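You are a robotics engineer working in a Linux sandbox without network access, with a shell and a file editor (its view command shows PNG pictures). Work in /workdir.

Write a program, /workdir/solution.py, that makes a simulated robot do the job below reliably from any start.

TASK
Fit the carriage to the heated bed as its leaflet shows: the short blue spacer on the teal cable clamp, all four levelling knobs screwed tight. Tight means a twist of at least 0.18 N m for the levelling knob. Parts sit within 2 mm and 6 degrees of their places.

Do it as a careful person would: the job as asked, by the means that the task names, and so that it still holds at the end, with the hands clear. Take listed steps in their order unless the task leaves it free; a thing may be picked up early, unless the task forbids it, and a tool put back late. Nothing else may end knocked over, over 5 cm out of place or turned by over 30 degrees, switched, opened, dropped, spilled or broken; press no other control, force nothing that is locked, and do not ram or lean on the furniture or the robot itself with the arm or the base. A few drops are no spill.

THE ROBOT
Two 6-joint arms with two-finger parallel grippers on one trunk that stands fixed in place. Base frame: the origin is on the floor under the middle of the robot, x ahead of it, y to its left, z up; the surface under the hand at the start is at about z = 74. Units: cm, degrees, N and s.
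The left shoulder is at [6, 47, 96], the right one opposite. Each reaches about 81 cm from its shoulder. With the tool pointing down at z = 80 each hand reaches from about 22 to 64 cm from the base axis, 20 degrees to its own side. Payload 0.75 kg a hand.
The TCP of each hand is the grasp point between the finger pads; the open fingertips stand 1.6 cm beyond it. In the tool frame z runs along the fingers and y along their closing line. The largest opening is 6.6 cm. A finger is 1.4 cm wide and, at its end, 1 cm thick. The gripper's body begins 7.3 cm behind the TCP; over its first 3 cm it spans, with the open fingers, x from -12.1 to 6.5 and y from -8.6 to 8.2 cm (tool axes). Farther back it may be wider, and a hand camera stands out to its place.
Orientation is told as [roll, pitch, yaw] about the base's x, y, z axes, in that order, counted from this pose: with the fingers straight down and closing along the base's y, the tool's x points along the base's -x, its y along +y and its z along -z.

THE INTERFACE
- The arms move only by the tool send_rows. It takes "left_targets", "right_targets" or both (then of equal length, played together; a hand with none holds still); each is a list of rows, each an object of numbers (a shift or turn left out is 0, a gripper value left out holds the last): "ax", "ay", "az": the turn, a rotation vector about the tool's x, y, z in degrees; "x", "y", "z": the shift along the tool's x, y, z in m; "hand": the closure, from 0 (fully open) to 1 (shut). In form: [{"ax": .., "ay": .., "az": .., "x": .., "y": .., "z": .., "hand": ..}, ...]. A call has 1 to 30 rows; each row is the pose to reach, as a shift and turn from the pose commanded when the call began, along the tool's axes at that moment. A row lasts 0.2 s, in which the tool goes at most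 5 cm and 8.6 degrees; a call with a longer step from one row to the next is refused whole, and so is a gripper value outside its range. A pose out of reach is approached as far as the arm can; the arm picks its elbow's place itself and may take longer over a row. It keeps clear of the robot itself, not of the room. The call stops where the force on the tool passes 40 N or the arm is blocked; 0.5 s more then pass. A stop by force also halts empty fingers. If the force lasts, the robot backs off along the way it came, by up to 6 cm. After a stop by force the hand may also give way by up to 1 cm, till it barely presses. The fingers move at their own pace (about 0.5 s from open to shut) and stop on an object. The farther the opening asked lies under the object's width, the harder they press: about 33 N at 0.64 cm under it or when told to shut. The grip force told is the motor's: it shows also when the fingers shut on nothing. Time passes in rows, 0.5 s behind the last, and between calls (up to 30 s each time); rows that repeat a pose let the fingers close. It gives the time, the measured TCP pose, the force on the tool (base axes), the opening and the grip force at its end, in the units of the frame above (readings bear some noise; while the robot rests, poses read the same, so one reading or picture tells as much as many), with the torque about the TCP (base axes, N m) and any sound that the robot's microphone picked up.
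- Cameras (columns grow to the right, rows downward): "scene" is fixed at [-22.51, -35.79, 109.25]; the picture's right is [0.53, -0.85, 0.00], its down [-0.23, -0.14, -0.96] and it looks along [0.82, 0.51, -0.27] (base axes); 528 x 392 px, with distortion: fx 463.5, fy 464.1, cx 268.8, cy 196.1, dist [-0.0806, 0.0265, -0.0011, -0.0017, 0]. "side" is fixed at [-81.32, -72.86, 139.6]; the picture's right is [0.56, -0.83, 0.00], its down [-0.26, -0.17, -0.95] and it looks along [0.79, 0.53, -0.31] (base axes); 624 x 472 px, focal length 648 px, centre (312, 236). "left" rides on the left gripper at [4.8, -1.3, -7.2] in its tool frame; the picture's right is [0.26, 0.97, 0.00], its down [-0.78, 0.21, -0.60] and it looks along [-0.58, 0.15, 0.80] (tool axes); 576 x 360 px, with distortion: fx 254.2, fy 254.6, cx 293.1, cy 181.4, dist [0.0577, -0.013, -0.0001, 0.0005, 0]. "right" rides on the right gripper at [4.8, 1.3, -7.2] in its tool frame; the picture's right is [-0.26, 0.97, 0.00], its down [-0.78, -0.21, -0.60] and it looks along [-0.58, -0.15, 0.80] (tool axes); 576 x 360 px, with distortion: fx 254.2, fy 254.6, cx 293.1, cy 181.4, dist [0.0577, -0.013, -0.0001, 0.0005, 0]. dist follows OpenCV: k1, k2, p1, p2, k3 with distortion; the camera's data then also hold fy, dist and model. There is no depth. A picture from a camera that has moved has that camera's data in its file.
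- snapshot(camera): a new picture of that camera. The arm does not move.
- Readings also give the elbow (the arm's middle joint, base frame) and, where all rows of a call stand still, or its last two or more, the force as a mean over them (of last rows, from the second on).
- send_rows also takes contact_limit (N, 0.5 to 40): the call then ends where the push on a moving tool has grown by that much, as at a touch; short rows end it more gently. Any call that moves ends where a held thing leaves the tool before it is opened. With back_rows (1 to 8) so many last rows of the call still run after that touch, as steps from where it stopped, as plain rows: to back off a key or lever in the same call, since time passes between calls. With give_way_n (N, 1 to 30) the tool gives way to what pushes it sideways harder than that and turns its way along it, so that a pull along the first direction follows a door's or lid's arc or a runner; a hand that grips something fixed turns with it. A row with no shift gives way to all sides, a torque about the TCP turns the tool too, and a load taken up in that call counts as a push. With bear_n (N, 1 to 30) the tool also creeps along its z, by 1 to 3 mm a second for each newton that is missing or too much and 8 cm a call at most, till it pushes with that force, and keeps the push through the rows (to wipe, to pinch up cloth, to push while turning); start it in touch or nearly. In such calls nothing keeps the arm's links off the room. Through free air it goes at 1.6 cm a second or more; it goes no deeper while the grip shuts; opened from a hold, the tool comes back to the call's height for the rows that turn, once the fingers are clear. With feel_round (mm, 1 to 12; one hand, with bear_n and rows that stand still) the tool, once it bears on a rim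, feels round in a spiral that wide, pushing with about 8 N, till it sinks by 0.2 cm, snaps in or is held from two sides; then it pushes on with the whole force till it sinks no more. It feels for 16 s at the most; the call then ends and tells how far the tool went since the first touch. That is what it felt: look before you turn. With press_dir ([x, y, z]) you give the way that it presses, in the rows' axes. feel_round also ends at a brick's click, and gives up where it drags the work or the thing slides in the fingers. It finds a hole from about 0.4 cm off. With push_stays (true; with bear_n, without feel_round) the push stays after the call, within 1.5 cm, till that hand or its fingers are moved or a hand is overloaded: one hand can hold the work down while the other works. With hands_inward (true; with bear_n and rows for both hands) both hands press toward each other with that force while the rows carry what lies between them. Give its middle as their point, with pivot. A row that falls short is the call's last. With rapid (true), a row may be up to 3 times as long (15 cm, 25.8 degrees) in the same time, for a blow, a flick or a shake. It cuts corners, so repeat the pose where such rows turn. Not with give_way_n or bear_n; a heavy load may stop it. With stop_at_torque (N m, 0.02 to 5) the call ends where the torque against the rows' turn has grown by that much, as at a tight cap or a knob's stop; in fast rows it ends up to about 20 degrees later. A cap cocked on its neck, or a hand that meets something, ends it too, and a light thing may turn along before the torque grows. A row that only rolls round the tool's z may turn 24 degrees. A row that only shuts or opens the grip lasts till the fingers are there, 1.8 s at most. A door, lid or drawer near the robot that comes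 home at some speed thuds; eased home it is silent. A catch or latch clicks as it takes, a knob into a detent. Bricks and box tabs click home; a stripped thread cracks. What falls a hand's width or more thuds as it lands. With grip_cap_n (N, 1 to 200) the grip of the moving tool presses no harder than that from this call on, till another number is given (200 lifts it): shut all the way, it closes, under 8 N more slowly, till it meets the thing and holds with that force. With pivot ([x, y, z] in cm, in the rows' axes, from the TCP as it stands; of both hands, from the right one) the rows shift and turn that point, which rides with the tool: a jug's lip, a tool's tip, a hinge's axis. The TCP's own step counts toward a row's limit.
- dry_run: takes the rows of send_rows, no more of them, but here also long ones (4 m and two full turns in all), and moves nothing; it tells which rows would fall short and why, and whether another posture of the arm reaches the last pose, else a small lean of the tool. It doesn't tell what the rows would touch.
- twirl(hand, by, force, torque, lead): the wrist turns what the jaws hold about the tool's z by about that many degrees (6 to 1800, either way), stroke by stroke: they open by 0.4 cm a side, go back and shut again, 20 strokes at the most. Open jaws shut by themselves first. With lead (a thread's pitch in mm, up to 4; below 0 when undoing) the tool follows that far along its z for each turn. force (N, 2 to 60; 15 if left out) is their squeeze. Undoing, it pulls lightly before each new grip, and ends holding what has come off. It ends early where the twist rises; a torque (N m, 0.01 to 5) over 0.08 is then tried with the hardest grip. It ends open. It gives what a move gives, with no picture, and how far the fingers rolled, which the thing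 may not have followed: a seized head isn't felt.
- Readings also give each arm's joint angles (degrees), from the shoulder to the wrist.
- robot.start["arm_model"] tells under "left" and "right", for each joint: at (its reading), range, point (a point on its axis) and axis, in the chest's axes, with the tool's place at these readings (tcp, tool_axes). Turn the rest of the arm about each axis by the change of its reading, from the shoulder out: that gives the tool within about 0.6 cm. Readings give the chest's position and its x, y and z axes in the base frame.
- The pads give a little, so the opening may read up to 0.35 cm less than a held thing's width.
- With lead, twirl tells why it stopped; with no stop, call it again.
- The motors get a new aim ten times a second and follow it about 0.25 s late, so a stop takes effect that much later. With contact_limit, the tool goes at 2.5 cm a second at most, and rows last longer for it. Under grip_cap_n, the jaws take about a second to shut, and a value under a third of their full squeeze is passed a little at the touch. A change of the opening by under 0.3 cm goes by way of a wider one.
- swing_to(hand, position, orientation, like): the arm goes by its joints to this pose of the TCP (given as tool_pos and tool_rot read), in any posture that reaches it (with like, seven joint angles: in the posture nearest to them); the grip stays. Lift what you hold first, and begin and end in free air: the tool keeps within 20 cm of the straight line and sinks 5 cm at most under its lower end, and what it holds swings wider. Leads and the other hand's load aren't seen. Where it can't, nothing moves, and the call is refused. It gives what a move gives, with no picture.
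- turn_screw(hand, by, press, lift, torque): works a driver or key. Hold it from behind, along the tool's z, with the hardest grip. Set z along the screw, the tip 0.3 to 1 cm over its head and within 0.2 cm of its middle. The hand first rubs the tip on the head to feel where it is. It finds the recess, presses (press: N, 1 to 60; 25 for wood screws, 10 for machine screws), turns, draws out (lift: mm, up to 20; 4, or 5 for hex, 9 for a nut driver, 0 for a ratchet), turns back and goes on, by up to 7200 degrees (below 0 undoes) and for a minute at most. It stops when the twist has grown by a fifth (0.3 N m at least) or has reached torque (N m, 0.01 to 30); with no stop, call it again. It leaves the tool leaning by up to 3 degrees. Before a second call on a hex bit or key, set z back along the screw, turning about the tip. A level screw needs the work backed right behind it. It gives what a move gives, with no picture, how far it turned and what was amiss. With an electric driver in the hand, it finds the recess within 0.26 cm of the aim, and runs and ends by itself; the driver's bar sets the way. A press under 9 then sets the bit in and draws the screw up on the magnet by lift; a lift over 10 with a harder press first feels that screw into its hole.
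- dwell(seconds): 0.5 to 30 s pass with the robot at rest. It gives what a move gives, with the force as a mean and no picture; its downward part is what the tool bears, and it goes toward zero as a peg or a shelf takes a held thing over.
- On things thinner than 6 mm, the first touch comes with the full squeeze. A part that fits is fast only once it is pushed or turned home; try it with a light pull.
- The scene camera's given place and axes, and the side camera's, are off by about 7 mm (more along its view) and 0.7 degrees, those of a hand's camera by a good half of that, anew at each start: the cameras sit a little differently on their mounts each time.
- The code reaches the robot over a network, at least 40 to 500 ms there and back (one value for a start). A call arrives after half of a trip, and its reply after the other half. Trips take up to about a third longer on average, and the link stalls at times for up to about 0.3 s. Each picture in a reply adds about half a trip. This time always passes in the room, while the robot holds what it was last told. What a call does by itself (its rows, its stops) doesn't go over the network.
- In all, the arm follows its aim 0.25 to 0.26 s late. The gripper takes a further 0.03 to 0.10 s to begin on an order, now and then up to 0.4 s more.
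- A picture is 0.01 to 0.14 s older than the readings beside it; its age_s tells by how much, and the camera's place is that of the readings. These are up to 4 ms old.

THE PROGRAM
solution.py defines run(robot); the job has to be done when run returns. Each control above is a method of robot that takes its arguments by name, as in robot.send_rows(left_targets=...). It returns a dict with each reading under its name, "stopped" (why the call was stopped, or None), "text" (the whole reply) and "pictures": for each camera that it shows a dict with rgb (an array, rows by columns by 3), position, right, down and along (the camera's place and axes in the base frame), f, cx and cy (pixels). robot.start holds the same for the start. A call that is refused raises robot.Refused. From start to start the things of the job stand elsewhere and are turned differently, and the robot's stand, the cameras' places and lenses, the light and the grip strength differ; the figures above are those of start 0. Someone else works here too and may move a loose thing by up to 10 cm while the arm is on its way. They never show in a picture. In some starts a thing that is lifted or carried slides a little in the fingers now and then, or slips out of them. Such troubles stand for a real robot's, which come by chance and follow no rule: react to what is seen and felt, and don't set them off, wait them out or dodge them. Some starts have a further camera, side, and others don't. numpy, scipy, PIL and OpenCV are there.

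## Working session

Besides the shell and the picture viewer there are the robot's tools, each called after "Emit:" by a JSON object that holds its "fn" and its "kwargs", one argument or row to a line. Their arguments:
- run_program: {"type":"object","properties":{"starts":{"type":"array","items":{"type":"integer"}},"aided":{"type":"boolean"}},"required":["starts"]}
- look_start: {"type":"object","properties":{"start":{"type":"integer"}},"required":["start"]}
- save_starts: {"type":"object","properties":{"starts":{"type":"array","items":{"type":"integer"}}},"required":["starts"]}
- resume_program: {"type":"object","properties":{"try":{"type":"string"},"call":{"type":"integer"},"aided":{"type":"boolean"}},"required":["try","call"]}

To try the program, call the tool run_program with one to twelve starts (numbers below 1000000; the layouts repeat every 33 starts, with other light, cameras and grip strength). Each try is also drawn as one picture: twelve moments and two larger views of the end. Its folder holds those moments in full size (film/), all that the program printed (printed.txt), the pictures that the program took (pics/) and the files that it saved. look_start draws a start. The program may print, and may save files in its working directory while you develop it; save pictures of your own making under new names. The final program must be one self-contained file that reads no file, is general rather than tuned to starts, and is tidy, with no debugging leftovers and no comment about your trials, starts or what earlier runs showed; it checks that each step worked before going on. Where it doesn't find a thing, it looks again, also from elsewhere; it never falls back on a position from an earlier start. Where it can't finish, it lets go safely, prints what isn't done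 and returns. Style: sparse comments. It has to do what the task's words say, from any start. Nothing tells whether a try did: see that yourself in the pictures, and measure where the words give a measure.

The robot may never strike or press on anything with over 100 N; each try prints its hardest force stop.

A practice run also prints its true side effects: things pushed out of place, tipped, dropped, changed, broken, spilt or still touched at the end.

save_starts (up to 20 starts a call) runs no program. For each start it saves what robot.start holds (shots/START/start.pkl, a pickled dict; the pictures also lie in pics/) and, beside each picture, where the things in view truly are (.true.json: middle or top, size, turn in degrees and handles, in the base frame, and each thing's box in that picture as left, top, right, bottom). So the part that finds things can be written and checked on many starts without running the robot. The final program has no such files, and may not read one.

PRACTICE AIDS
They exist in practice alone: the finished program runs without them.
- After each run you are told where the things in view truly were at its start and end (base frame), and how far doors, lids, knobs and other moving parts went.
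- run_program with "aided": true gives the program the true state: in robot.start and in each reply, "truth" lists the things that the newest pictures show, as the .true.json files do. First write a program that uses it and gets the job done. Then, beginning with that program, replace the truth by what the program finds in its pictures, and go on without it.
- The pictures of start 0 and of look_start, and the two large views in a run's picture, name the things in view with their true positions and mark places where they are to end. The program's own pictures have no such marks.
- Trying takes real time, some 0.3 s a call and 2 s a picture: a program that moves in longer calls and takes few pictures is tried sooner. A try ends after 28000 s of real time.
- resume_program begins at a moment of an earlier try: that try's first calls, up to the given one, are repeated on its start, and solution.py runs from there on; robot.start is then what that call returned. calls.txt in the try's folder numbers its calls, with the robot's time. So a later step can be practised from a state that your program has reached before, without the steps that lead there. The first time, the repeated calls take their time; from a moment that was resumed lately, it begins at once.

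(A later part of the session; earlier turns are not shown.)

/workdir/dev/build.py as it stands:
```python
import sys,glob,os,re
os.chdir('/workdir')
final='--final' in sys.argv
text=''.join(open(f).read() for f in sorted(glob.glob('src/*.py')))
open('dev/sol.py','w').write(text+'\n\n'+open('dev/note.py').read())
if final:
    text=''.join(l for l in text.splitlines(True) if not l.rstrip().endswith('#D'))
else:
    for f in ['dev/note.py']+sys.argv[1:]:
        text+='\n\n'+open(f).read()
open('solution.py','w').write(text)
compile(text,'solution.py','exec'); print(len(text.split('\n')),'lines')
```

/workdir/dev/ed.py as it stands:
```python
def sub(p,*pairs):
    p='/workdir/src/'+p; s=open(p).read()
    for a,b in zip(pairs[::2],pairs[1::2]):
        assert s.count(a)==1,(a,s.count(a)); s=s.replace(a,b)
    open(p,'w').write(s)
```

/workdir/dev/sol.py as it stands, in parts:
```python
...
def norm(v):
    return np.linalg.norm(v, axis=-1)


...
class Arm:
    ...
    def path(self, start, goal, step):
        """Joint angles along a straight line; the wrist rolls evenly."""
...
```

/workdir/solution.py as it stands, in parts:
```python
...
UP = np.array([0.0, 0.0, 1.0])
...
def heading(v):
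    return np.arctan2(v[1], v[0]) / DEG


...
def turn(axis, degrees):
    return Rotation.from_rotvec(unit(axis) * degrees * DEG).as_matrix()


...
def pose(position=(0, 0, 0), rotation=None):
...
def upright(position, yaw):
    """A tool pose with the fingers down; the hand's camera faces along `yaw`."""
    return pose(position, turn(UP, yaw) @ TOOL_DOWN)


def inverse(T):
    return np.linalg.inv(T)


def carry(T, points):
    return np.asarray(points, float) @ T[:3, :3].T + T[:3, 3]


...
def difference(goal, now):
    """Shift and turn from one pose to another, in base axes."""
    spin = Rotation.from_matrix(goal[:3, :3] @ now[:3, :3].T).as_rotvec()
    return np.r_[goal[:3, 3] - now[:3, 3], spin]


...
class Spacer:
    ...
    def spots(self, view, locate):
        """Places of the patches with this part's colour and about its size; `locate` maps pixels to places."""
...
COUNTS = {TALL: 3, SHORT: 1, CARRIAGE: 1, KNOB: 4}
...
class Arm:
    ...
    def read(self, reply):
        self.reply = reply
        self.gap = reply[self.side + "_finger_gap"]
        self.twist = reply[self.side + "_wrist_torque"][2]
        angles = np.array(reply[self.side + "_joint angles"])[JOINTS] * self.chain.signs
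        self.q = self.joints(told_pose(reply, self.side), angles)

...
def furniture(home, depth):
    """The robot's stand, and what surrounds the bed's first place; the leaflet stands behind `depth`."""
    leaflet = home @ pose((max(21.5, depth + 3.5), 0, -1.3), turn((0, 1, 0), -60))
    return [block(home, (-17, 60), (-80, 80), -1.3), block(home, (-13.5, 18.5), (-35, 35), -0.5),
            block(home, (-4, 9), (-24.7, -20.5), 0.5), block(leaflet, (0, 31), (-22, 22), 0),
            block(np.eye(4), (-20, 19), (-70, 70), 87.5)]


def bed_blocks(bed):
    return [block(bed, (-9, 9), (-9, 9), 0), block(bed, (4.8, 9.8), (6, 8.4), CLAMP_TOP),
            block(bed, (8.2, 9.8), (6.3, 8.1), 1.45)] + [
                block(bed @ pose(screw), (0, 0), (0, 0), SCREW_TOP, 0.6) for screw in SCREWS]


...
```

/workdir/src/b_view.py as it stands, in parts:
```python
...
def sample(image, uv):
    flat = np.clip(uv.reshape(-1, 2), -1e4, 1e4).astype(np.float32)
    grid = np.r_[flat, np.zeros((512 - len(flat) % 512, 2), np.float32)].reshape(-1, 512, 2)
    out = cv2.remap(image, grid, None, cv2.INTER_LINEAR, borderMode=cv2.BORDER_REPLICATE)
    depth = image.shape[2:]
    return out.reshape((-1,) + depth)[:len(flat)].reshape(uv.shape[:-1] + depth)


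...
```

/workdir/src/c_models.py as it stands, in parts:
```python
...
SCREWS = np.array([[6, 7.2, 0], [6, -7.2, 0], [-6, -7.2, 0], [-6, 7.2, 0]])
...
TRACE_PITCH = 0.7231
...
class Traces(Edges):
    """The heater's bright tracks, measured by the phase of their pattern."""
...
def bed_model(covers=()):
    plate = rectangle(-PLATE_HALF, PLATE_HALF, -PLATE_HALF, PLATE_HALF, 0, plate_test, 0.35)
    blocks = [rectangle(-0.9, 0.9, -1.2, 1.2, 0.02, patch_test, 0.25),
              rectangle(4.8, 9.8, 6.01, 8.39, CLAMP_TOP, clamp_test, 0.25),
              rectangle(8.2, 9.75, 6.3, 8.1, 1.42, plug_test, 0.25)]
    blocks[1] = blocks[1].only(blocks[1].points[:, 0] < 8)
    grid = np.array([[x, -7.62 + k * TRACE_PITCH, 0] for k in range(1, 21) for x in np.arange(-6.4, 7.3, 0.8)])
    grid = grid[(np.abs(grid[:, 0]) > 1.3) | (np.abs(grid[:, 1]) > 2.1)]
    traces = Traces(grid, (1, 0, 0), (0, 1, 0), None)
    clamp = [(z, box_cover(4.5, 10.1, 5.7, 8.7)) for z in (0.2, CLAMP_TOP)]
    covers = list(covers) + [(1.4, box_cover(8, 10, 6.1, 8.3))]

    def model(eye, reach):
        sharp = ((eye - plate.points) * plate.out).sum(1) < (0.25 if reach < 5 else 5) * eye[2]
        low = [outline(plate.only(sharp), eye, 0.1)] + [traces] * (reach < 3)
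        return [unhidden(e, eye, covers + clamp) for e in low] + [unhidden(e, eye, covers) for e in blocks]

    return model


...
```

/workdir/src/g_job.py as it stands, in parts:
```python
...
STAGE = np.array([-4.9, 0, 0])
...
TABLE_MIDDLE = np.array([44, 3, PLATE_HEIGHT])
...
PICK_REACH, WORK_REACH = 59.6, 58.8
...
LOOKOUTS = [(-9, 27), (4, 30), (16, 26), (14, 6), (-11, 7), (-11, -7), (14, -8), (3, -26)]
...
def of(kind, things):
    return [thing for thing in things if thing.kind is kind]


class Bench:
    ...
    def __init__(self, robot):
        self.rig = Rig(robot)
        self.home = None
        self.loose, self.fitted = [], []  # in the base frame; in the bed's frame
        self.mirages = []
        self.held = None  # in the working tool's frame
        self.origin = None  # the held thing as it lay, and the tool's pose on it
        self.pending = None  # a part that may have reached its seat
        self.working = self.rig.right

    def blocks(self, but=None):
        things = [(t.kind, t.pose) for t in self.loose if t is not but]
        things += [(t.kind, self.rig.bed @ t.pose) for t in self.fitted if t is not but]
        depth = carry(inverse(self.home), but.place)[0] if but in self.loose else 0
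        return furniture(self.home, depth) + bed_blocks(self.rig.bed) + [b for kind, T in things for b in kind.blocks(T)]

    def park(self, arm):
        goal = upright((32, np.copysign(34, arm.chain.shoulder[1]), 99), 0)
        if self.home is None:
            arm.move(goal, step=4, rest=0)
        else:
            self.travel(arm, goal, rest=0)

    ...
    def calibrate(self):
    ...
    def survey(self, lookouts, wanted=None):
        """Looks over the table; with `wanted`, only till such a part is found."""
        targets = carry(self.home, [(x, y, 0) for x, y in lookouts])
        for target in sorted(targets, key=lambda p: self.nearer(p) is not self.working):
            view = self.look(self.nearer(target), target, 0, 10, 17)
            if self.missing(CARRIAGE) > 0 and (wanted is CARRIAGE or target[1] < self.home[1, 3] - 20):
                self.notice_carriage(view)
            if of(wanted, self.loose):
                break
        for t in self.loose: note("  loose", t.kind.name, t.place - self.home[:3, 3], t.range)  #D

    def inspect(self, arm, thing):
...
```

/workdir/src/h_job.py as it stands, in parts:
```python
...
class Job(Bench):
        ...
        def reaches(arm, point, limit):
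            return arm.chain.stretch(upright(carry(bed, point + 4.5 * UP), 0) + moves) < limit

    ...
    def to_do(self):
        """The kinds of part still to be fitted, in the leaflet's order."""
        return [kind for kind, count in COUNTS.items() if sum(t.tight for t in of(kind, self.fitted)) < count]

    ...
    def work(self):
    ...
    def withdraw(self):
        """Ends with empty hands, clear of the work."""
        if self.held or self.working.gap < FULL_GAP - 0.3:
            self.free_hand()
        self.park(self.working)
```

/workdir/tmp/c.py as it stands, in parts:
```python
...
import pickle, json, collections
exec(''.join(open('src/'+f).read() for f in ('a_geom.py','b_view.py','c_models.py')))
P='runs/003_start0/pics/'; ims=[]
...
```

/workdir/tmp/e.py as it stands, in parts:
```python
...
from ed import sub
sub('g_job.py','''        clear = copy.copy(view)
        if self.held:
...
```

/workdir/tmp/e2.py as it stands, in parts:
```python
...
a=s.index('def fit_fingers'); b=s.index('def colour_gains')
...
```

```bash
cd /workdir; tail -n +261 src/h_job.py; cat dev/note.py dev/main.py
```

```text
        raise Trouble("the knob didn't take the thread")

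    def shows(self, view, part):
        """Whether a picture shows a part in its seat."""
        fit = part.kind.fit(view, inverse(view.camera) @ self.rig.bed, part.pose, spread(0.2, 2))
        miss = fit.pose[:3, 3] - part.place
        note("confirm", view.on_bed, part.kind.name, miss, between(fit.pose[:3, 2], UP), fit.hits, fit.share, truth(part.kind.name, carry(self.rig.bed, part.place)), truth("heated bed", miss))  #D
        miss[2] -= np.clip(miss[2], 0, 0.15 + THREAD_RUN * (not part.tight))
        seen = view.on_bed and fit.share > (0.68 if part.kind is CARRIAGE else 0.45)
        return seen and norm(miss) < 0.3 and between(fit.pose[:3, 2], UP) < 5

    def views_of(self, arm, part):
        yield self.snap(arm, search=True)
        for aside in (0, 50, -50):
            view = self.look(arm, carry(self.rig.bed, part.place), aside, 6, 9)
            yield view if view.on_bed else self.look(arm, self.rig.bed[:3, 3], aside, 9, 15, search=True)

    def confirm(self, arm):
        """Lists the part that was being fitted as fitted, if a picture shows it so."""
        part, self.pending = self.pending, None
        self.rig.loosen(0.1, 0.5)
        self.fitted.append(part)
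        if not any(self.shows(view, part) for view in self.views_of(arm, part)):
            self.fitted.remove(part)
        return part in self.fitted

    def free_screws(self, *kinds):
        taken = [t.place for t in self.fitted if t.kind in kinds]
        return [k for k, screw in enumerate(SCREWS) if all(norm((place - screw)[:2]) > 1 for place in taken)]

    # ---- the leaflet's steps

    def fit_spacer(self, kind):
        screws = [k for k in self.free_screws(TALL, SHORT) if (k == 0) == (kind is SHORT)]
        arm, place, screw = self.fetch(kind, screws)
        self.pending = seated(kind, screw)
        self.lower(arm, place, 0.8, 0.4)

    def fit_carriage(self, kind):
        for carriage in of(kind, self.loose):
            if norm(self.rig.bed[:3, 3] - self.home[:3, 3]) < 7 and self.plan(carriage, [])[0] > 13:
                self.draw_near(self.nearer(carriage.place))
        arm, seat, _ = self.fetch(kind, [])
        self.pending = Thing(kind, seat)
        self.lower(arm, shifted(seat, (SCREW_TOP - SPACER_TOP) * UP), 0.95, 0.5)

    def fit_knob(self, kind):
        slack = [t for t in of(KNOB, self.fitted) if not t.tight]
        if slack:
            arm = self.return_to(slack[0])
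        else:
            arm, place, screw = self.fetch(kind, self.within_reach(self.free_screws(KNOB)))
            self.pending = seated(kind, screw)
            self.start_thread(arm, place)
            self.regrip(arm)
        self.tighten(arm, resists=bool(slack))
        self.pending.tight = True

    def return_to(self, knob):
        """Takes hold of a knob that is on its screw already; gives the arm."""
        self.within_reach([norm(SCREWS - knob.place).argmin()])
        arm = self.nearer(carry(self.rig.bed, knob.place))
        self.look(arm, carry(self.rig.bed, knob.place), 0, 6, 9)
        thing = wound_back(arm, carry(self.rig.bed, knob.place + THREAD_RUN / 2 * UP))
        self.travel(arm, shifted(thing.pose @ inverse(TURNING_GRIP), 3.5 * UP))
        self.fitted.remove(knob)
        self.pending = knob
        self.close_on(arm, thing, TURNING_GRIP)
        return arm

    def regrip(self, arm):
        """Lifts off the held knob, winds the wrist back and takes hold again."""
        thing = wound_back(arm, carry(arm.tool, self.held.place))
        self.let_go(arm)
        arm.roll(arm.aimed[5] - ROLL_LIMIT)
        self.close_on(arm, thing, TURNING_GRIP)

    def tighten(self, arm, resists):
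        """Screws the held knob down, stroke by stroke, till it is firm in a fresh grip."""
        for _ in range(14):
            arm.sink(0.45)
            start = arm.q[5]  #D
            if resists and self.firm(arm):
                self.turned += start - arm.q[5]; note("stroke", float(self.turned), arm.twist)  #D
                return
            resists = not arm.roll(arm.aimed[5] + ROLL_LIMIT, 12, stop_at_torque=0.13)
            self.turned += start - arm.q[5]; note("stroke", float(self.turned), arm.twist, arm.tool[:3, 3] - carry(self.rig.bed, self.pending.place), felt(arm), truth("knob", arm.tool[:3, 3]), truth("heated bed", arm.tool[:3, 3]))  #D
            self.regrip(arm)
        raise Trouble("a knob didn't get tight")

    def firm(self, arm):
        """Turns on in small steps; True once the twist is ample."""
        for _ in range(16):
            before = arm.twist
            if not arm.roll(5) or not arm.holds(KNOB):
                raise Trouble("the hold on the knob was lost")
            note("firm", arm.twist, arm.q[5], arm.aimed[5], felt(arm), truth("knob", arm.tool[:3, 3]), truth("heated bed", arm.tool[:3, 3]))  #D
            if (before + arm.twist) / 2 > AMPLE_TWIST:
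                return True
        return False

    # ---- shifting the bed

    def served(self, bed, shifts, screws):
        """For each shift of the bed, which screws one upright hand can reach, along with the stage."""
        def reaches(arm, point, limit):
            return arm.chain.stretch(upright(carry(bed, point + 4.5 * UP), 0) + moves) < limit

        moves = np.zeros((len(shifts), 4, 4))
        moves[:, :3, 3] = shifts
        borne = [carry(inverse(self.home), carry(bed, SCREWS[k]) + shifts)[:, 0] > -13 for k in screws]
        return np.transpose([on & np.any([reaches(arm, SCREWS[k], WORK_REACH - 0.4) & reaches(arm, STAGE, PICK_REACH - 0.7)
                                          for arm in self.rig.arms], 0) for k, on in zip(screws, borne)])

    def within_reach(self, screws):
        """The screws whose knobs can be fitted now; slides the bed where there are none."""
        for last in (False, False, True):
            now = self.served(self.rig.bed, np.zeros((1, 3)), screws)[0]
            if now.any():
                return [k for k, served in zip(screws, now) if served]
            if last:
                raise Trouble("a screw is out of reach")
            shifts = grid(np.arange(-11.5, 1, 0.5), np.arange(-9, 4.1, 0.5), [0]) @ self.home[:3, :3].T
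            places, doubt = self.home[:3, 3] + shifts, grid((-0.9, 0.9), (-0.9, 0.9), [0])
            count = np.all([self.served(self.home, shifts + d, screws) for d in doubt], 0).sum(1)
            costs = norm(places - self.rig.bed[:3, 3]) - 30 * (count > 0) - 3 * count
            for thing in self.loose:
                costs += 8 * (np.abs(thing.place - places)[:, :2].max(1) < PLATE_HALF + 2.3)
            self.slide(shifted(self.home, shifts[costs.argmin()]), *of(CARRIAGE, self.fitted))

    def draw_near(self, arm):
        """Pulls the bed toward an arm by the nearest spacer, in line with its middle so that it won't turn."""
        bed = self.rig.bed
        spacer = min(of(TALL, self.fitted), key=lambda t: norm(carry(bed, t.place) - arm.chain.shoulder))
        self.slide(shifted(bed, 5 * level(heading(bed[:3, :3] @ spacer.place))), spacer)

    def slide(self, goal, handle):
        """Slides the bed over the board by a part that is fitted to it."""
        kind = handle.kind
        tools = grasps(Thing(kind, self.rig.bed @ handle.pose))[0][::2]
        ends = goal @ inverse(self.rig.bed) @ tools
        room = squeeze(clearance(tools, gripper_points(kind.opening), self.blocks(but=handle)))
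        options = []
        for arm in self.rig.arms:
            costs = strain(arm, tools, PICK_REACH - 0.5) + strain(arm, ends, PICK_REACH - 0.5) + room
            k = cheapest(arm, tools, costs)
            if k is not None:
                options.append((costs[k], arm, inverse(self.rig.bed) @ tools[k]))
        if not options:
            raise Trouble("the bed can't be shifted")
        _, arm, grasp = min(options, key=lambda option: option[0])
        note("slide", goal[:3, 3] - self.rig.bed[:3, 3], arm.side, grasp)  #D
        self.use(arm)
        self.travel(arm, shifted(self.rig.bed @ grasp, 3.5 * UP), gap=kind.opening)
        self.sight(arm)
        arm.approach(self.rig.bed @ grasp, 2.4, free=False)
        arm.fingers(0)
        if not arm.holds(kind):
            raise Trouble(f"the {kind.name} wasn't caught")
        grasp = inverse(self.rig.bed) @ arm.tool
        aim = goal @ grasp
        for _ in range(3):
            arm.move(aim, step=0.5)
            miss = difference(goal @ grasp, arm.tool) * (1, 1, 0, 0, 0, 1)
            note("sliding", miss, felt(arm), truth("heated bed", goal[:3, 3]))  #D
            if norm(miss[:2]) < 0.35 or arm.chain.posture(shifted(aim, miss[:3])) is None:
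                break
            aim = shifted(aim, np.clip(miss[:3], -1.2, 1.2))
        moved = arm.tool @ inverse(grasp)
        self.rig.bed = pose((*moved[:2, 3], goal[2, 3]), turn(UP, heading(moved[:, 0]) - heading(goal[:, 0])) @ goal[:3, :3])
        self.rig.loosen(0.4, 2)
        arm.ease()
        arm.fingers(kind.opening)
        arm.lift(4)
        if not self.sight(arm):
            self.find_bed(arm)
        note("slid", self.rig.bed[:3, 3] - goal[:3, 3], truth("heated bed", goal[:3, 3]))  #D

    # ---- the whole

    def free_hand(self):
        arm = self.working
        if self.origin and arm.holds(self.held.kind):
            self.put_back(arm)
        else:
            self.let_go(arm)

    def recover(self):
        """Frees the hand after a mishap and takes stock of the bed."""
        self.free_hand()
        self.rig.loosen(0.3, 1)
        if self.pending:
            self.confirm(self.working)
        if not self.look(self.working, self.rig.bed[:3, 3], 0, 9, 13).on_bed:
            self.find_bed(self.working)

    def to_do(self):
        """The kinds of part still to be fitted, in the leaflet's order."""
        return [kind for kind, count in COUNTS.items() if sum(t.tight for t in of(kind, self.fitted)) < count]

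    def next_step(self):
        """Fits one part, or at the end puts the bed back in its place; False when all is done."""
        away = difference(self.rig.bed, self.home)
        if self.to_do():
            kind = self.to_do()[0]
            checkpoint(self, kind.name)  #D
            {CARRIAGE: self.fit_carriage, KNOB: self.fit_knob}.get(kind, self.fit_spacer)(kind)
            self.let_go(self.working)
            if not self.confirm(self.working):
                raise Trouble(f"a {kind.name} isn't in its place")
        elif norm(away[:2]) > 3 or abs(away[5]) > 15 * DEG:
            self.slide(self.home, *of(CARRIAGE, self.fitted))
        else:
            return False
        return True

    def work(self):
        mishaps = 0
        for _ in range(60):
            try:
                if mishaps:
                    self.recover()
                if not self.next_step():
                    return
                mishaps = 0
            except Trouble as trouble:
                note("TROUBLE", trouble)  #D
                mishaps += 1
                if mishaps > 7:
                    raise
        raise Trouble("too much went wrong")

    def withdraw(self):
        """Ends with empty hands, clear of the work."""
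        if self.held or self.working.gap < FULL_GAP - 0.3:
            self.free_hand()
        self.park(self.working)
import pickle, time, sys
np.set_printoptions(suppress=True,precision=2,linewidth=250)
LOG=None
class Log:
    def __init__(s,robot,n=0):
        global LOG; LOG=s
        s.r=robot; s.start=robot.start; s.Refused=robot.Refused; s.f=open('log.pkl','wb'); s.notes=open('notes.txt','w'); s.n=n; s.t=0; s.truth=[]; s.put('start',{},robot.start)
    def put(s,n,kw,r):
        s.t=r.get('t',s.t); s.last=r
        if r.get('truth'): s.truth=r['truth']
        pickle.dump((n,kw,r),s.f); s.f.flush()
    def __getattr__(s,n):
        if n=="fits": raise AttributeError(n)
        def f(**kw):
            r=getattr(s.r,n)(**kw); s.n+=1; s.put(n,kw,r); return r
        return f
def fmt(x):
    if isinstance(x,float): return '%.2f'%x
    if isinstance(x,np.ndarray) and x.shape==(4,4): return '<%s z%s y%.0f>'%(x[:3,3].round(2),x[:3,2].round(2),heading(x[:3,0]))
    return str(x)
def note(*a):
    print('%4d %4.0f'%(LOG.n,LOG.t) if LOG else '',*map(fmt,a),flush=True,file=LOG.notes if LOG else sys.stdout)
def truth(name,near):
    ts=[t for t in (LOG.truth if LOG else []) if name in t['name'] and 'kit' not in t['name'] and 'leaflet' not in t['name']]
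    if not ts: return ''
    t=min(ts,key=lambda t:norm(np.array(t['centre'])[:2]-near[:2]))
    return 'TRUE %s y%.0f t%.0f'%(t['centre'],t['yaw'],t['tilt'])
def felt(a):
    r=a.reply; s=a.side
    return 'F%s T%s gap%.2f %s'%(r[s+'_contact_force'],r[s+'_wrist_torque'],a.gap,[x for x in r['text'].split('\n') if not x.startswith(('left_','right_','chest','t:')) and 'allow a turn' not in x] and [x[:95] for x in r['text'].split('\n') if x.startswith(('the ','stopped','sound','heard')) or not x.startswith(('left','right','chest','t:'))] or '')
def checkpoint(job,tag):
    if LOG is None: return
    robots=[a.robot for a in job.rig.arms]
    state=dict(arms=[{k:v for k,v in vars(a).items() if k not in('robot','reply')} for a in job.rig.arms],rig={k:getattr(job.rig,k) for k in('bed','doubt','prior')},
      job={k:v for k,v in vars(job).items() if k not in('rig','loose','fitted','held','working','origin','pending')},
      loose=[(t.kind.name,t.pose,vars(t).get('range')) for t in job.loose],fitted=[(t.kind.name,t.pose) for t in job.fitted],working=job.working and job.working.side)
    for a in state['arms']: a['chain']=vars(a['chain']); a['slack']=vars(a['slack'])
    pickle.dump(state,open('cp_%04d.pkl'%LOG.n,'wb')); note('CHECKPOINT',tag)
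def restore(job,path):
    st=pickle.load(open(path,'rb')); kinds={k.name:k for k in(TALL,SHORT,KNOB,CARRIAGE)}
    for a,d in zip(job.rig.arms,st['arms']):
        vars(a.chain).update(d.pop('chain')); vars(a.slack).update(d.pop('slack')); vars(a).update(d)
    vars(job.rig).update(st['rig']); vars(job).update(st['job'])
    job.loose=[Thing(kinds[n],T) for n,T,r in st['loose']]
    for t,(n,T,r) in zip(job.loose,st['loose']): t.range=r
    job.fitted=[Thing(kinds[n],T) for n,T in st['fitted']]
    for t in job.fitted: t.tight=True
    job.working=st['working'] and getattr(job.rig,st['working'])
    if any(t.kind is CARRIAGE for t in job.fitted): job.rig.model=ASSEMBLED
def spy(Fit):
    plain=Fit.__init__
    def init(s,view,frame,model,guess,doubt,reaches,*more):
        plain(s,view,frame,model,guess,doubt,reaches,*more)
        if LOG is None: return
        if not hasattr(LOG,'fits'): LOG.fits=open('fits.pkl','wb')
        f=sys._getframe(1); who=[]
        while f and len(who)<7: who.append(f.f_code.co_name); f=f.f_back
        import zlib
        pickle.dump(dict(n=LOG.n,who=who,name=getattr(getattr(model,'__self__',None),'name',getattr(model,'__qualname__','')),frame=frame,guess=guess,doubt=doubt,reaches=reaches,pose=s.pose,hits=s.hits,share=s.share,
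           marks=[np.float32(m) for m in s.marks],mask=zlib.compress(np.packbits(view.free>0).tobytes()),gains=view.arm.gains,hand=view.arm.hand,camera=view.camera,gap=view.gap,side=view.arm.side),LOG.fits); LOG.fits.flush()
    Fit.__init__=init
spy(Fit)
plain_run=run
def run(robot):
    import os,json,traceback
    cfg=json.load(open('/workdir/dev/resume.json')) if robot.start['t']>0 else None
    robot=Log(robot,cfg['call'] if cfg else 0)
    try:
        if cfg:
            job=Job(robot); restore(job,'/workdir/runs/%s/cp_%04d.pkl'%(cfg['try'],cfg['call'])); job.work(); job.withdraw()
        else: plain_run(robot)
        note('END')
    except Exception as e: note('FAILED',traceback.format_exc()); print('FAILED',repr(e))
    note('cpu',time.process_time())
```

```bash
cd /workdir; ls runs | tail -15; grep -n -B8 -A4 "isn't one" runs/030_start200/notes.txt | cut -c1-220; echo ------; grep -n -B8 -A4 "isn't one" runs/030_start207/notes.txt | cut -c1-220; echo -----; grep -n -B8 -A10 "brought to the bed" runs/030_start209/notes.txt | cut -c1-220
```

```text
029_start25
029_start7
029_start8
030_start200
030_start201
030_start202
030_start203
030_start204
030_start205
030_start206
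030_start207
030_start208
030_start209
030_start210
030_start211
96- 203  378    offset [ 0.05 -0.04 -0.57] 0.07  held [0.15 0.03 1.66] 24.29 28 0.80 bed 180 0.98 F [-6.6  5.2  4.2] TRUE [57.5, 7.7, 78.2] y23 t1 TRUE [52.0, 0.5, 76.5] y-90 t0
97- 207  382 confirm True short spacer [0.   0.01 0.05] 0.95 40 0.65 TRUE [57.6, 7.7, 76.5] y23 t0 TRUE [52.0, 0.5, 76.5] y-90 t0
98- 207  382 CHECKPOINT carriage
99- 207  382 slide [-3.19 -3.85  0.  ] right <[-5.8  -7.2   2.03] z[ 0.17 -0.   -0.98] y-180>
100- 213  398 sliding [-0.16 -0.34  0.   -0.    0.    0.  ] F[10.7, 13.6, -5.4] T[-0.17, 0.17, -0.05] gap1.47  TRUE [49.1, -2.9, 76.5] y-90 t0
101- 214  399 sliding [ 0.   -0.08 -0.   -0.    0.    0.  ] F[9.7, 12.8, -4.4] T[-0.12, 0.14, -0.04] gap1.47  TRUE [48.9, -3.1, 76.5] y-90 t0
102- 218  403 slid [ 0.07  0.23 -0.01] TRUE [48.9, -3.1, 76.5] y-90 t0
103- 223  414 inspect carriage <[ 54.82 -25.14  77.79] z[0.26 0.17 0.95] y111> [0.18] TRUE [58.8, -26.0, 76.7] y-4 t6
104: 223  414 TROUBLE what looked like a carriage isn't one
105- 228  422 CHECKPOINT carriage
106- 230  424 carriage? <[ 59.7  -25.88  77.13] z[-0.   -0.1   0.99] y86> 164 0.96 TRUE [58.8, -26.0, 76.7] y-4 t6
107- 230  424   loose levelling knob [-12.78  20.02   0.21] 13.62
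108- 230  424   loose levelling knob [-5.54 31.95  0.23] 16.68
------
76- 157  309 confirm True short spacer [-0.02 -0.04  0.06] 1.61 38 0.61 TRUE [47.4, 7.7, 76.5] y13 t0 TRUE [41.9, 0.5, 76.5] y-90 t0
77- 157  309 CHECKPOINT carriage
78- 164  330 inspect carriage <[ 40.91 -24.89  77.06] z[-0.01 -0.1   0.99] y111> [0.89] TRUE [40.6, -24.7, 76.8] y21 t6
79- 164  330 plan carriage 3.08 right <[0.39 0.   1.15] z[ 0.34  0.   -0.94] y90>
80- 167  336 hover carriage [0.05 0.16 0.03] 12 0.06 lean -20.00 right
81- 167  336 TROUBLE the carriage is no longer there
82- 172  343 CHECKPOINT carriage
83- 177  354 inspect carriage <[ 41.33 -24.71  77.  ] z[-0.07  0.23  0.97] y116> [0.17] TRUE [47.2, -27.0, 76.6] y-2 t6
84: 177  354 TROUBLE what looked like a carriage isn't one
85- 182  362 CHECKPOINT carriage
86- 184  365 carriage? <[ 47.57 -27.21  76.91] z[-0.01 -0.1   0.99] y88> 200 0.91 TRUE [47.2, -27.0, 76.6] y-2 t6
87- 184  365   loose levelling knob [-4.96 32.94  0.23] 24.55
88- 184  365   loose levelling knob [ 5.17 25.36  0.23] 24.33
-----
57- 107  196 inspect tall spacer <[ 63.04 -11.23  75.85] z[-0.02 -0.02  1.  ] y-0> [0.84 0.58 0.44 0.45 0.4  0.32 0.29] TRUE [62.5, -9.9, 75.7] y-24 t0
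58- 107  196 plan tall spacer 8.90 right <[0.39 0.   1.22] z[-0.44 -0.   -0.9 ] y-147>
59- 110  203 hover tall spacer [ 0.12 -0.02 -0.07] 49 0.70 lean 26.00 right
60- 111  207 at [ 0.57 -0.04  0.02] F[-7.0, -5.4, 9.9] T[-0.21, 0.22, -0.05] gap3.06 
61- 112  211 at [ 0.28 -0.01  0.18] F[-6.0, -3.2, 9.4] T[-0.22, 0.18, -0.12] gap3.10 
62- 113  215 at [0.15 0.09 0.24] F[5.9, 4.5, 9.0] T[-0.28, 0.21, -0.13] gap3.09 
63- 116  218 picked <[0.24 0.   0.97] z[-0.44  0.   -0.9 ] y180> <[ 0.18 -0.01  0.75] z[-0.43  0.   -0.9 ] y180> 10 0.67 F[3.6, 3.4, -5.1] T[0.01, -0.21, 0.02] gap1.46 
64- 116  218 destination inf None None
65: 116  218 TROUBLE the tall spacer can't be brought to the bed
66- 124  234 CHECKPOINT tall spacer
67- 128  240 inspect tall spacer <[ 62.93 -11.5   75.86] z[-0.03 -0.    1.  ] y-0> [0.89 0.5  0.42 0.52 0.5  0.27 0.33] TRUE [62.4, -10.1, 75.7] y-20 t0
68- 128  240 plan tall spacer 8.43 right <[0.39 0.   1.22] z[-0.44 -0.   -0.9 ] y-147>
69- 131  246 hover tall spacer [ 0.04 -0.   -0.03] 63 0.90 lean 26.00 right
70- 132  250 at [ 0.29 -0.05  0.19] F[-5.3, -2.6, 4.8] T[-0.09, 0.26, 0.03] gap3.17 
71- 133  254 at [ 0.09 -0.02  0.11] F[-4.2, -2.2, 3.0] T[-0.1, 0.23, -0.03] gap3.17 
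72- 136  257 picked <[0.3  0.   1.11] z[-0.43  0.   -0.9 ] y180> <[ 0.32 -0.02  1.04] z[-0.41  0.   -0.91] y180> 18 0.86 F[-2.4, -1.1, -4.5] T[0.09, -0.21, 0.02] gap1.46 
73- 136  257 destination 3.94 <[ 6.   -7.2   3.75] z[0. 0. 1.] y0> 1
74- 141  267    offset [0.19 0.14 0.7 ] 0.24  held [ 0.34 -0.02  1.03] 24.40 20 0.91 bed 120 0.96 F [2.9 2.6 3.6] TRUE [52.7, -6.5, 79.7] y-47 t2 TRUE [46.9, 0.5, 76.5] y-90 t0
75- 143  270    offset [0.08 0.1  0.5 ] 0.13  held [ 0.31 -0.02  1.09] 24.81 20 0.87 bed 122 0.97 F [0.6 1.  1.9] TRUE [52.5, -6.6, 79.6] y-47 t1 TRUE [46.9, 0.5, 76.5] y-90 t0
```

View /workdir/runs/030_start203/film.png

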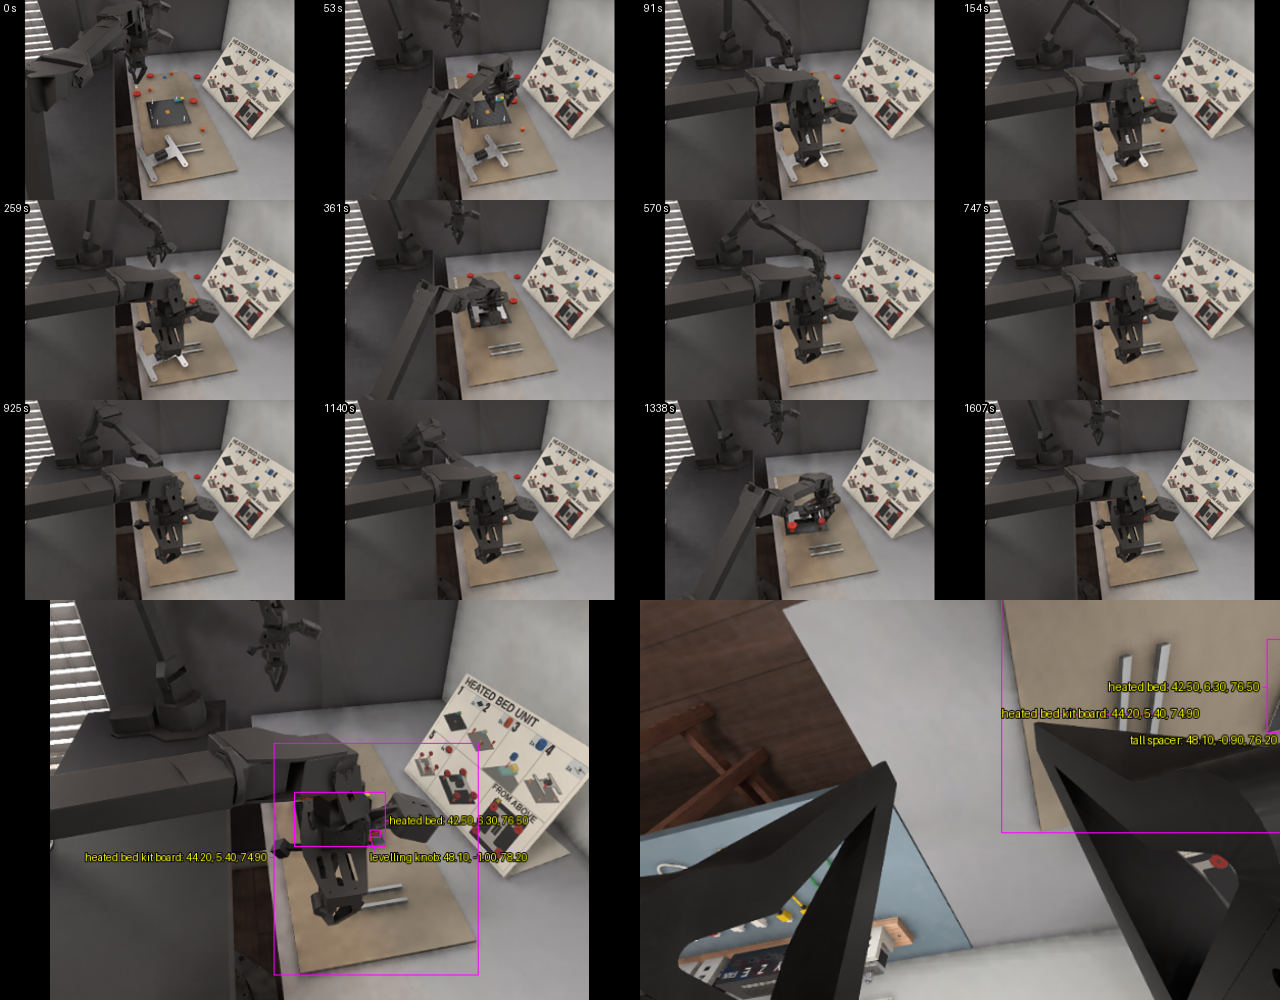

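```bash
cd /workdir; cat > tmp/moved.py <<'EOF'
import pickle,glob,sys,numpy as np,os
def load(p):
    with open(p,'rb') as f:
        while True:
            try: yield pickle.load(f)
            except Exception: return
n=0
for d in sorted(glob.glob('runs/0[23]*')):
    p=d+'/log.pkl'
    if not os.path.exists(p): continue
    last=None; out=[]; n+=1; first=None
    for i,(name,kw,r) in enumerate(load(p)):
        for t in r.get('truth') or []:
            if t['name']=='heated bed':
                c=np.array(t['centre'][:2])
                if last is not None and np.linalg.norm(c-last)>1.5:
                    out.append((i,round(r.get('t',0)),np.round(c-last,1).tolist(),r.get('left_finger_gap'),r.get('right_finger_gap')))
                last=c
    out=[o for o in out if o[3] is None or min(o[3],o[4])>4.6 or 1.8<min(o[3],o[4])<3.6]
    if out: print(d,out)
print(n,'logs')
EOF
du -sh runs; timeout 550 python3 tmp/moved.py 2>&1 | cut -c1-250 | tail -30
```

```text
3.0G	runs
runs/030_start209 [(208, 391, [-3.8, -1.2], 3.06, 4.38)]
14 logs
```

```bash
cd /workdir; cat runs/0[23]*/notes.txt | grep TROUBLE | sed -E 's/^ *[0-9]+ +[0-9]+ //; s/\([0-9.]+ cm\)//' | sort | uniq -c | sort -rn | head -30; df -h . | tail -1
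```

```text
     34 TROUBLE the tall spacer is no longer there
     21 TROUBLE there is no way to take hold of a carriage
     20 TROUBLE there is no way to take hold of a levelling knob
     18 TROUBLE the levelling knob is no longer there
     17 TROUBLE the bed isn't to be seen
     15 TROUBLE the left arm was stopped: injected drop
     13 TROUBLE the knob left the fingers
      4 TROUBLE the right arm was stopped: injected drop
      3 TROUBLE the tall spacer isn't in the hand
      3 TROUBLE the short spacer is no longer there
      2 TROUBLE what looked like a carriage isn't one
      2 TROUBLE the tall spacer can't be brought to the bed
      2 TROUBLE the levelling knob couldn't be brought over its place
      1 TROUBLE what looked like a tall spacer isn't one
      1 TROUBLE the tall spacer wasn't caught 
      1 TROUBLE the right arm was stopped: stopped in row 7 (right hand): the force on the tool passed its limit at 40 N (the readings are from after the stop); the commanded pose is now the measured one
      1 TROUBLE the right arm was stopped: stopped in row 6 (right hand): the force on the tool passed its limit at 40 N (the readings are from after the stop); the commanded pose is now the measured one
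      1 TROUBLE the right arm was stopped: stopped in row 15 (right hand): the held thing left the tool; the commanded pose is now the measured one
      1 TROUBLE the right arm was stopped: stopped in row 13 (right hand): the held thing left the tool; the commanded pose is now the measured one
      1 TROUBLE the levelling knob is on a screw already
      1 TROUBLE the left arm was stopped: stopped in row 14 (left hand): the arm was blocked; the commanded pose is now the measured one
      1 TROUBLE the carriage is no longer there
      1 TROUBLE a screw is out of reach
      1 TROUBLE a pose is out of the right arm's reach
      1 TROUBLE a pose is out of the left arm's reach
      1 TROUBLE a levelling knob isn't in its place
/dev/vda        252G  4.5G   77G   6% /
```

```bash
cd /workdir; grep -l "held thing left" runs/0[23]*/notes.txt; grep -h -B6 -A6 "TROUBLE.*held thing left" runs/0[23]*/notes.txt | cut -c1-230; echo; awk '$1>=190 && $1<=235' runs/030_start209/notes.txt | cut -c1-260; grep -l "bed isn't to be seen" runs/0[23]*/notes.txt
```

```text
runs/020_start1/notes.txt
 592 1485 plan levelling knob 1.89 right <[-0.    0.    1.22] z[ 0.  0. -1.] y135>
 595 1494 hover levelling knob [-0.02 -0.06 -0.02] 99 0.95 lean -0.00 right
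 596 1499 at [-0.06  0.05  0.06] F[0.3, 0.9, 2.9] T[-0.24, 0.11, 0.03] gap5.54 ['stops so far: 1']
 599 1503 picked <[0.06 0.   1.16] z[-0. -0. -1.] y135> <[ 0.06 -0.09  1.13] z[-0.16  0.   -0.99] y180> 79 1.00 F[1.0, 0.4, -10.9] T[0.19, 0.01, -0.06] gap3.79 ['stops so far: 1']
 599 1503 destination 16.69 <[-4.9   0.    2.95] z[0. 0. 1.] y150> None
 601 1513 STOPPED F[0.2, -1.4, 0.2] T[0.01, 0.07, -0.03] gap0.04 ['stops so far: 1', 'stopped in row 15 (right hand): the held thing left the tool; the commanded pose is now the mea']
 601 1513 TROUBLE the right arm was stopped: stopped in row 15 (right hand): the held thing left the tool; the commanded pose is now the measured one
 613 1538 CHECKPOINT levelling knob
 619 1555 inspect levelling knob <[31.05 -9.53 78.03] z[-0.01  0.    1.  ] y18> [0.92 0.93 0.93 0.92 0.92] TRUE [30.8, -9.2, 78.2] y-90 t0
 619 1555 plan levelling knob 2.78 right <[-0.   -0.    1.22] z[ 0.  0. -1.] y120>
 622 1565 hover levelling knob [-0.05  0.04  0.04] 101 0.97 lean -0.00 right
 623 1570 at [ 0.15 -0.01 -0.22] F[0.8, -0.9, 10.7] T[-0.07, -0.1, 0.02] gap5.58 ['stops so far: 1']
 626 1574 picked <[-0.15  0.    1.44] z[ 0.  0. -1.] y120> <[-0.21 -0.09  1.49] z[ 0.14  0.   -0.99] y180> 81 0.99 F[-0.1, 0.9, -10.4] T[0.12, -0.12, -0.01] gap3.79 ['stops so far: 1']
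 626 1574 destination 15.15 <[-4.9   0.    2.95] z[0. 0. 1.] y40> None
 627 1579 STOPPED F[-2.2, -2.4, 0.1] T[0.14, 0.01, -0.02] gap0.00 ['stops so far: 1', 'stopped in row 13 (right hand): the held thing left the tool; the commanded pose is now the mea']
 627 1579 TROUBLE the right arm was stopped: stopped in row 13 (right hand): the held thing left the tool; the commanded pose is now the measured one
 641 1610 FAILED Traceback (most recent call last):
  File "solution.py", line 1787, in work
    step(kind)
    ~~~~^^^^^^
  File "solution.py", line 1650, in fit_knob
    arm, place, screw = self.fetch(kind, self.within_reach(self.free_screws(KNOB)))

 190  361 picked <[0.47 0.   1.16] z[-0.34 -0.   -0.94] y90> <[ 0.43 -0.    1.19] z[-0.35 -0.01 -0.94] y90> 94 0.73 F[-1.2, -0.1, -7.3] T[0.08, -0.21, -0.06] gap4.33 
 190  361 destination 4.96 <[0.  0.  3.1] z[0. 0. 1.] y180> 0
 193  368    wider 55 8 63 -> 56 7 63 [ 0.07  0.16  0.03  0.04  0.01 -0.05]
 195  372    offset [-0.   -0.07  0.43] 0.08 [0.46 0.42 0.41 0.45] held [0.45 0.02 1.13] 20.04 108 0.86 bed 40 0.82 F [3.3 3.9 1.3] TRUE [46.6, 0.5, 79.7] y91 t0 TRUE [47.0, 0.5, 76.5] y-90 t0
 197  374 sight first 23 4 33
 199  376    offset [ 0.07 -0.06 -0.76] 0.12 [-0.59 -0.88 -0.93 -0.64] held [ 0.47 -0.01  1.07] 21.27 100 0.81 bed 22 0.65 F [-0.3  0.5  5. ] TRUE [46.6, 0.5, 78.5] y90 t2 TRUE [47.0, 0.5, 76.5] y-90 t0
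 203  380    wider 182 20 242 -> 183 19 242 [ 0.05 -0.12 -0.   -0.08 -0.43 -0.2 ]
 203  380 confirm True carriage [-0.01 -0.01  0.02] 0.40 133 0.76 TRUE [46.6, 0.5, 78.2] y90 t0 TRUE [47.0, 0.5, 76.5] y-90 t0
 203  380 CHECKPOINT levelling knob
 203  380 slide [-5.   -0.77 -0.13] right <[ 0.   -0.03  4.33] z[ 0.    0.34 -0.94] y-90>
 208  391 sliding [-0.95  0.33 -0.   -0.    0.    0.02] F[15.5, 10.2, -3.7] T[-0.18, 0.02, 0.06] gap4.38  TRUE [43.2, -0.7, 76.5] y-90 t0
 209  393 sliding [-0.2   0.27 -0.   -0.    0.    0.02] F[15.2, 9.7, -3.3] T[-0.08, 0.09, 0.02] gap4.38  TRUE [42.5, -0.7, 76.5] y-91 t0
 213  397 slid [ 0.28 -0.33  0.02] TRUE [42.5, -0.6, 76.5] y-91 t0
 219  412 inspect levelling knob <[42.72 26.13 75.69] z[-0.01  0.02  1.  ] y-0> [1. 1. 1. 1. 1.] TRUE [41.8, 27.0, 75.5] y-81 t0
 219  412 plan levelling knob 1.44 left <[-0.   -0.    1.22] z[ 0.  0. -1.] y60>
 222  420 hover levelling knob [0.01 0.03 0.04] 104 1.00 lean -0.00 left
 223  424 at [0.02 0.04 0.02] F[1.5, -0.1, 3.4] T[0.09, 0.18, -0.03] gap5.59 
 226  428    wider 36 10 101 -> 38 10 102 [-0.05  0.15  0.05 -0.03 -0.03 -0.08]
 226  428 picked <[-0.02  0.    1.2 ] z[-0.  0. -1.] y180> <[-0.06  0.05  1.14] z[ 0.02  0.   -1.  ] y180> 54 0.74 F[0.0, -0.1, -6.3] T[-0.09, -0.21, -0.04] gap3.76 
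 226  428 destination 1.43 <[-6.   7.2  3.6] z[0. 0. 1.] y80> 3
 232  443    offset [ 0.02 -0.02  0.45] 0.03  held [0.02 0.02 1.01] 0.84 63 0.86 bed 104 0.75 F [ 2.5 -2.4  2.9] TRUE [36.1, 6.7, 79.4] y118 t4 TRUE [42.5, -0.6, 76.5] y-91 t0
 234  446    offset [ 0.06 -0.07 -0.22] 0.09  held [ 0.04 -0.    0.93] 0.77 62 0.89 bed 100 0.76 F [ 2.2 -1.4  9.4] TRUE [36.1, 6.7, 78.7] y121 t0 TRUE [42.4, -0.6, 76.5] y-91 t0
runs/020_start1/notes.txt
runs/020_start10/notes.txt
runs/020_start2/notes.txt
runs/020_start25/notes.txt
runs/020_start7/notes.txt
```

```bash
cd /workdir; cp -r src tmp/src_030; cat dev/ed.py; cat > tmp/e1.py <<'EOF'
import sys; sys.path.insert(0,'/workdir/dev')
from ed import sub
sub('b_view.py',
'''    grid = np.r_[flat, np.zeros((512 - len(flat) % 512, 2), np.float32)].reshape(-1, 512, 2)
    out = cv2.remap(image, grid, None''','''    padded = np.r_[flat, np.zeros((512 - len(flat) % 512, 2), np.float32)].reshape(-1, 512, 2)
    out = cv2.remap(image, padded, None''')
sub('c_models.py',
'''    grid = np.array([[x, -7.62 + k * TRACE_PITCH, 0] for k in range(1, 21) for x in np.arange(-6.4, 7.3, 0.8)])
    grid = grid[(np.abs(grid[:, 0]) > 1.3) | (np.abs(grid[:, 1]) > 2.1)]
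    traces = Traces(grid, (1, 0, 0), (0, 1, 0), None)
''','''    spots = grid(np.arange(-6.4, 7.3, 0.8), -7.62 + np.arange(1, 21) * TRACE_PITCH, [0])
    traces = Traces(spots[(np.abs(spots[:, 0]) > 1.3) | (np.abs(spots[:, 1]) > 2.1)], (1, 0, 0), (0, 1, 0), None)
''')
sub('g_job.py',
'''        goal = upright((32, np.copysign(34, arm.chain.shoulder[1]), 99), 0)
''','''        place = np.array([32, np.copysign(34, arm.chain.shoulder[1]), 99])
        goal = upright(place, heading(TABLE_MIDDLE - place))
''',
'''        self.mirages = []
        self.held = None''','''        self.mirages = []  # places where a likely patch proved to be no part
        self.surveyed = False
        self.held = None''',
'''        things = [(t.kind, t.pose) for t in self.loose if t is not but]
        things += [(t.kind, self.rig.bed @ t.pose) for t in self.fitted if t is not but]
        depth = carry(inverse(self.home), but.place)[0] if but in self.loose else 0
        return furniture(self.home, depth) + bed_blocks(self.rig.bed) + [b for kind, T in things for b in kind.blocks(T)]
''','''        parts = [b for t in self.loose if t is not but for b in t.kind.blocks(t.pose)]
        parts += [b for t in self.fitted if t is not but for b in t.kind.blocks(self.rig.bed @ t.pose)]
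        depth = carry(inverse(self.home), but.place)[0] if but in self.loose else 0
        return furniture(self.home, depth) + bed_blocks(self.rig.bed) + parts
''',
'''            if of(wanted, self.loose):
                break
''','''            if of(wanted, self.loose):
                break
        self.surveyed = True
''')
sub('h_job.py',
'''        """The kinds of part still to be fitted, in the leaflet's order."""
        return [kind for kind, count in COUNTS.items() if sum(t.tight for t in of(kind, self.fitted)) < count]
''','''        """The parts still to be fitted, in the leaflet's order."""
        return [kind for kind, count in COUNTS.items()
                for _ in range(count - sum(t.tight for t in of(kind, self.fitted)))]
''',
'''        """Fits one part, or at the end puts the bed back in its place; False when all is done."""
        away = difference(self.rig.bed, self.home)
        if self.to_do():
''','''        """Looks round, fits one part, or at the end puts the bed back in its place; False when all is done."""
        away = difference(self.rig.bed, self.home)
        if not self.surveyed:
            self.survey(LOOKOUTS)
        elif self.to_do():
''',
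'''                if mishaps > 7:
                    raise
''','''                if mishaps > 7:
                    raise
                print(f"Trying again: {trouble}.")
''',
'''        return np.transpose([on & np.any([reaches(arm, SCREWS[k], WORK_REACH - 0.4) & reaches(arm, STAGE, PICK_REACH - 0.7)
                                          for arm in self.rig.arms], 0) for k, on in zip(screws, borne)])
''','''        reached = [[reaches(arm, SCREWS[k], WORK_REACH - 0.4) & reaches(arm, STAGE, PICK_REACH - 0.7)
                    for k in screws] for arm in self.rig.arms]
        return (np.any(reached, 0) & borne).T
''',
'''        self.rig.bed = pose((*moved[:2, 3], goal[2, 3]), turn(UP, heading(moved[:, 0]) - heading(goal[:, 0])) @ goal[:3, :3])
''','''        skew = turn(UP, heading(moved[:, 0]) - heading(goal[:, 0]))
        self.rig.bed = pose((*moved[:2, 3], goal[2, 3]), skew @ goal[:3, :3])
''')
open('/workdir/src/i_run.py','w').write('''

def run(robot):
    job = Job(robot)
    try:
        job.calibrate()
        job.work()
    except Exception as trouble:  # whatever it was, the hands still have to let go
        print(f"Stopped: {trouble}.")
    try:
        job.withdraw()
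    except Trouble as trouble:
        print(f"The hands may not be clear: {trouble}.")
    left = ", ".join(kind.name for kind in job.to_do())
    print(f"Not fitted: {left}." if left else "The carriage is fitted and all four knobs are tight.")
''')
EOF
python3 tmp/e1.py && python3 dev/build.py --final && awk 'length>120{print FILENAME": "FNR": "length}' solution.py
cat > tmp/unused.py <<'EOF'
import ast,collections,builtins
src=open('/workdir/solution.py').read(); tree=ast.parse(src)
used=collections.Counter(); defined={}
for n in ast.walk(tree):
    if isinstance(n,ast.Name):
        if isinstance(n.ctx,ast.Load): used[n.id]+=1
        else: defined.setdefault(n.id,n.lineno)
    elif isinstance(n,ast.Attribute):
        if isinstance(n.ctx,ast.Load): used[n.attr]+=1
        else: defined.setdefault(n.attr,n.lineno)
    elif isinstance(n,(ast.FunctionDef,ast.ClassDef)): defined.setdefault(n.name,n.lineno)
    elif isinstance(n,ast.arg): defined.setdefault(n.arg,n.lineno)
    elif isinstance(n,ast.alias): defined.setdefault(n.asname or n.name,0)
    elif isinstance(n,ast.ExceptHandler) and n.name: defined.setdefault(n.name,n.lineno)
print('never read:',[(k,v) for k,v in defined.items() if not used[k]])
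names={n.id for n in ast.walk(tree) if isinstance(n,ast.Name) and isinstance(n.ctx,ast.Load)}
print('undefined:',[k for k in names if k not in defined and not hasattr(builtins,k)])
for f in ast.walk(tree):
    if isinstance(f,ast.FunctionDef):
        loads={n.id for n in ast.walk(f) if isinstance(n,ast.Name) and isinstance(n.ctx,ast.Load)}
        stores={n.id for n in ast.walk(f) if isinstance(n,ast.Name) and isinstance(n.ctx,ast.Store)}|{a.arg for a in f.args.args}
        un=stores-loads-{'_','self'}
        if un: print(f.name,f.lineno,un)
top={n.name for n in tree.body if isinstance(n,(ast.FunctionDef,ast.ClassDef))}
for f in ast.walk(tree):
    if isinstance(f,ast.FunctionDef):
        stores={n.id for n in ast.walk(f) if isinstance(n,ast.Name) and isinstance(n.ctx,ast.Store)}|{a.arg for a in f.args.args}
        if stores&top: print('shadows',f.name,f.lineno,stores&top)
EOF
python3 tmp/unused.py; grep -n "note(\|truth\|open(\|checkpoint\|#D" solution.py
```

```text
def sub(p,*pairs):
    p='/workdir/src/'+p; s=open(p).read()
    for a,b in zip(pairs[::2],pairs[1::2]):
        assert s.count(a)==1,(a,s.count(a)); s=s.replace(a,b)
    open(p,'w').write(s)
1975 lines
never read: [('disc_cover', 396), ('run', 1962), ('__init__', 124), ('_', 423)]
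undefined: []
side_test 577 {'outside'}
measure 365 {'reach'}
grip 467 {'lean'}
travel 1269 {'room'}
fetch 1611 {'cost'}
shadows grip 467 {'slant'}
shadows grip 529 {'slant'}
```

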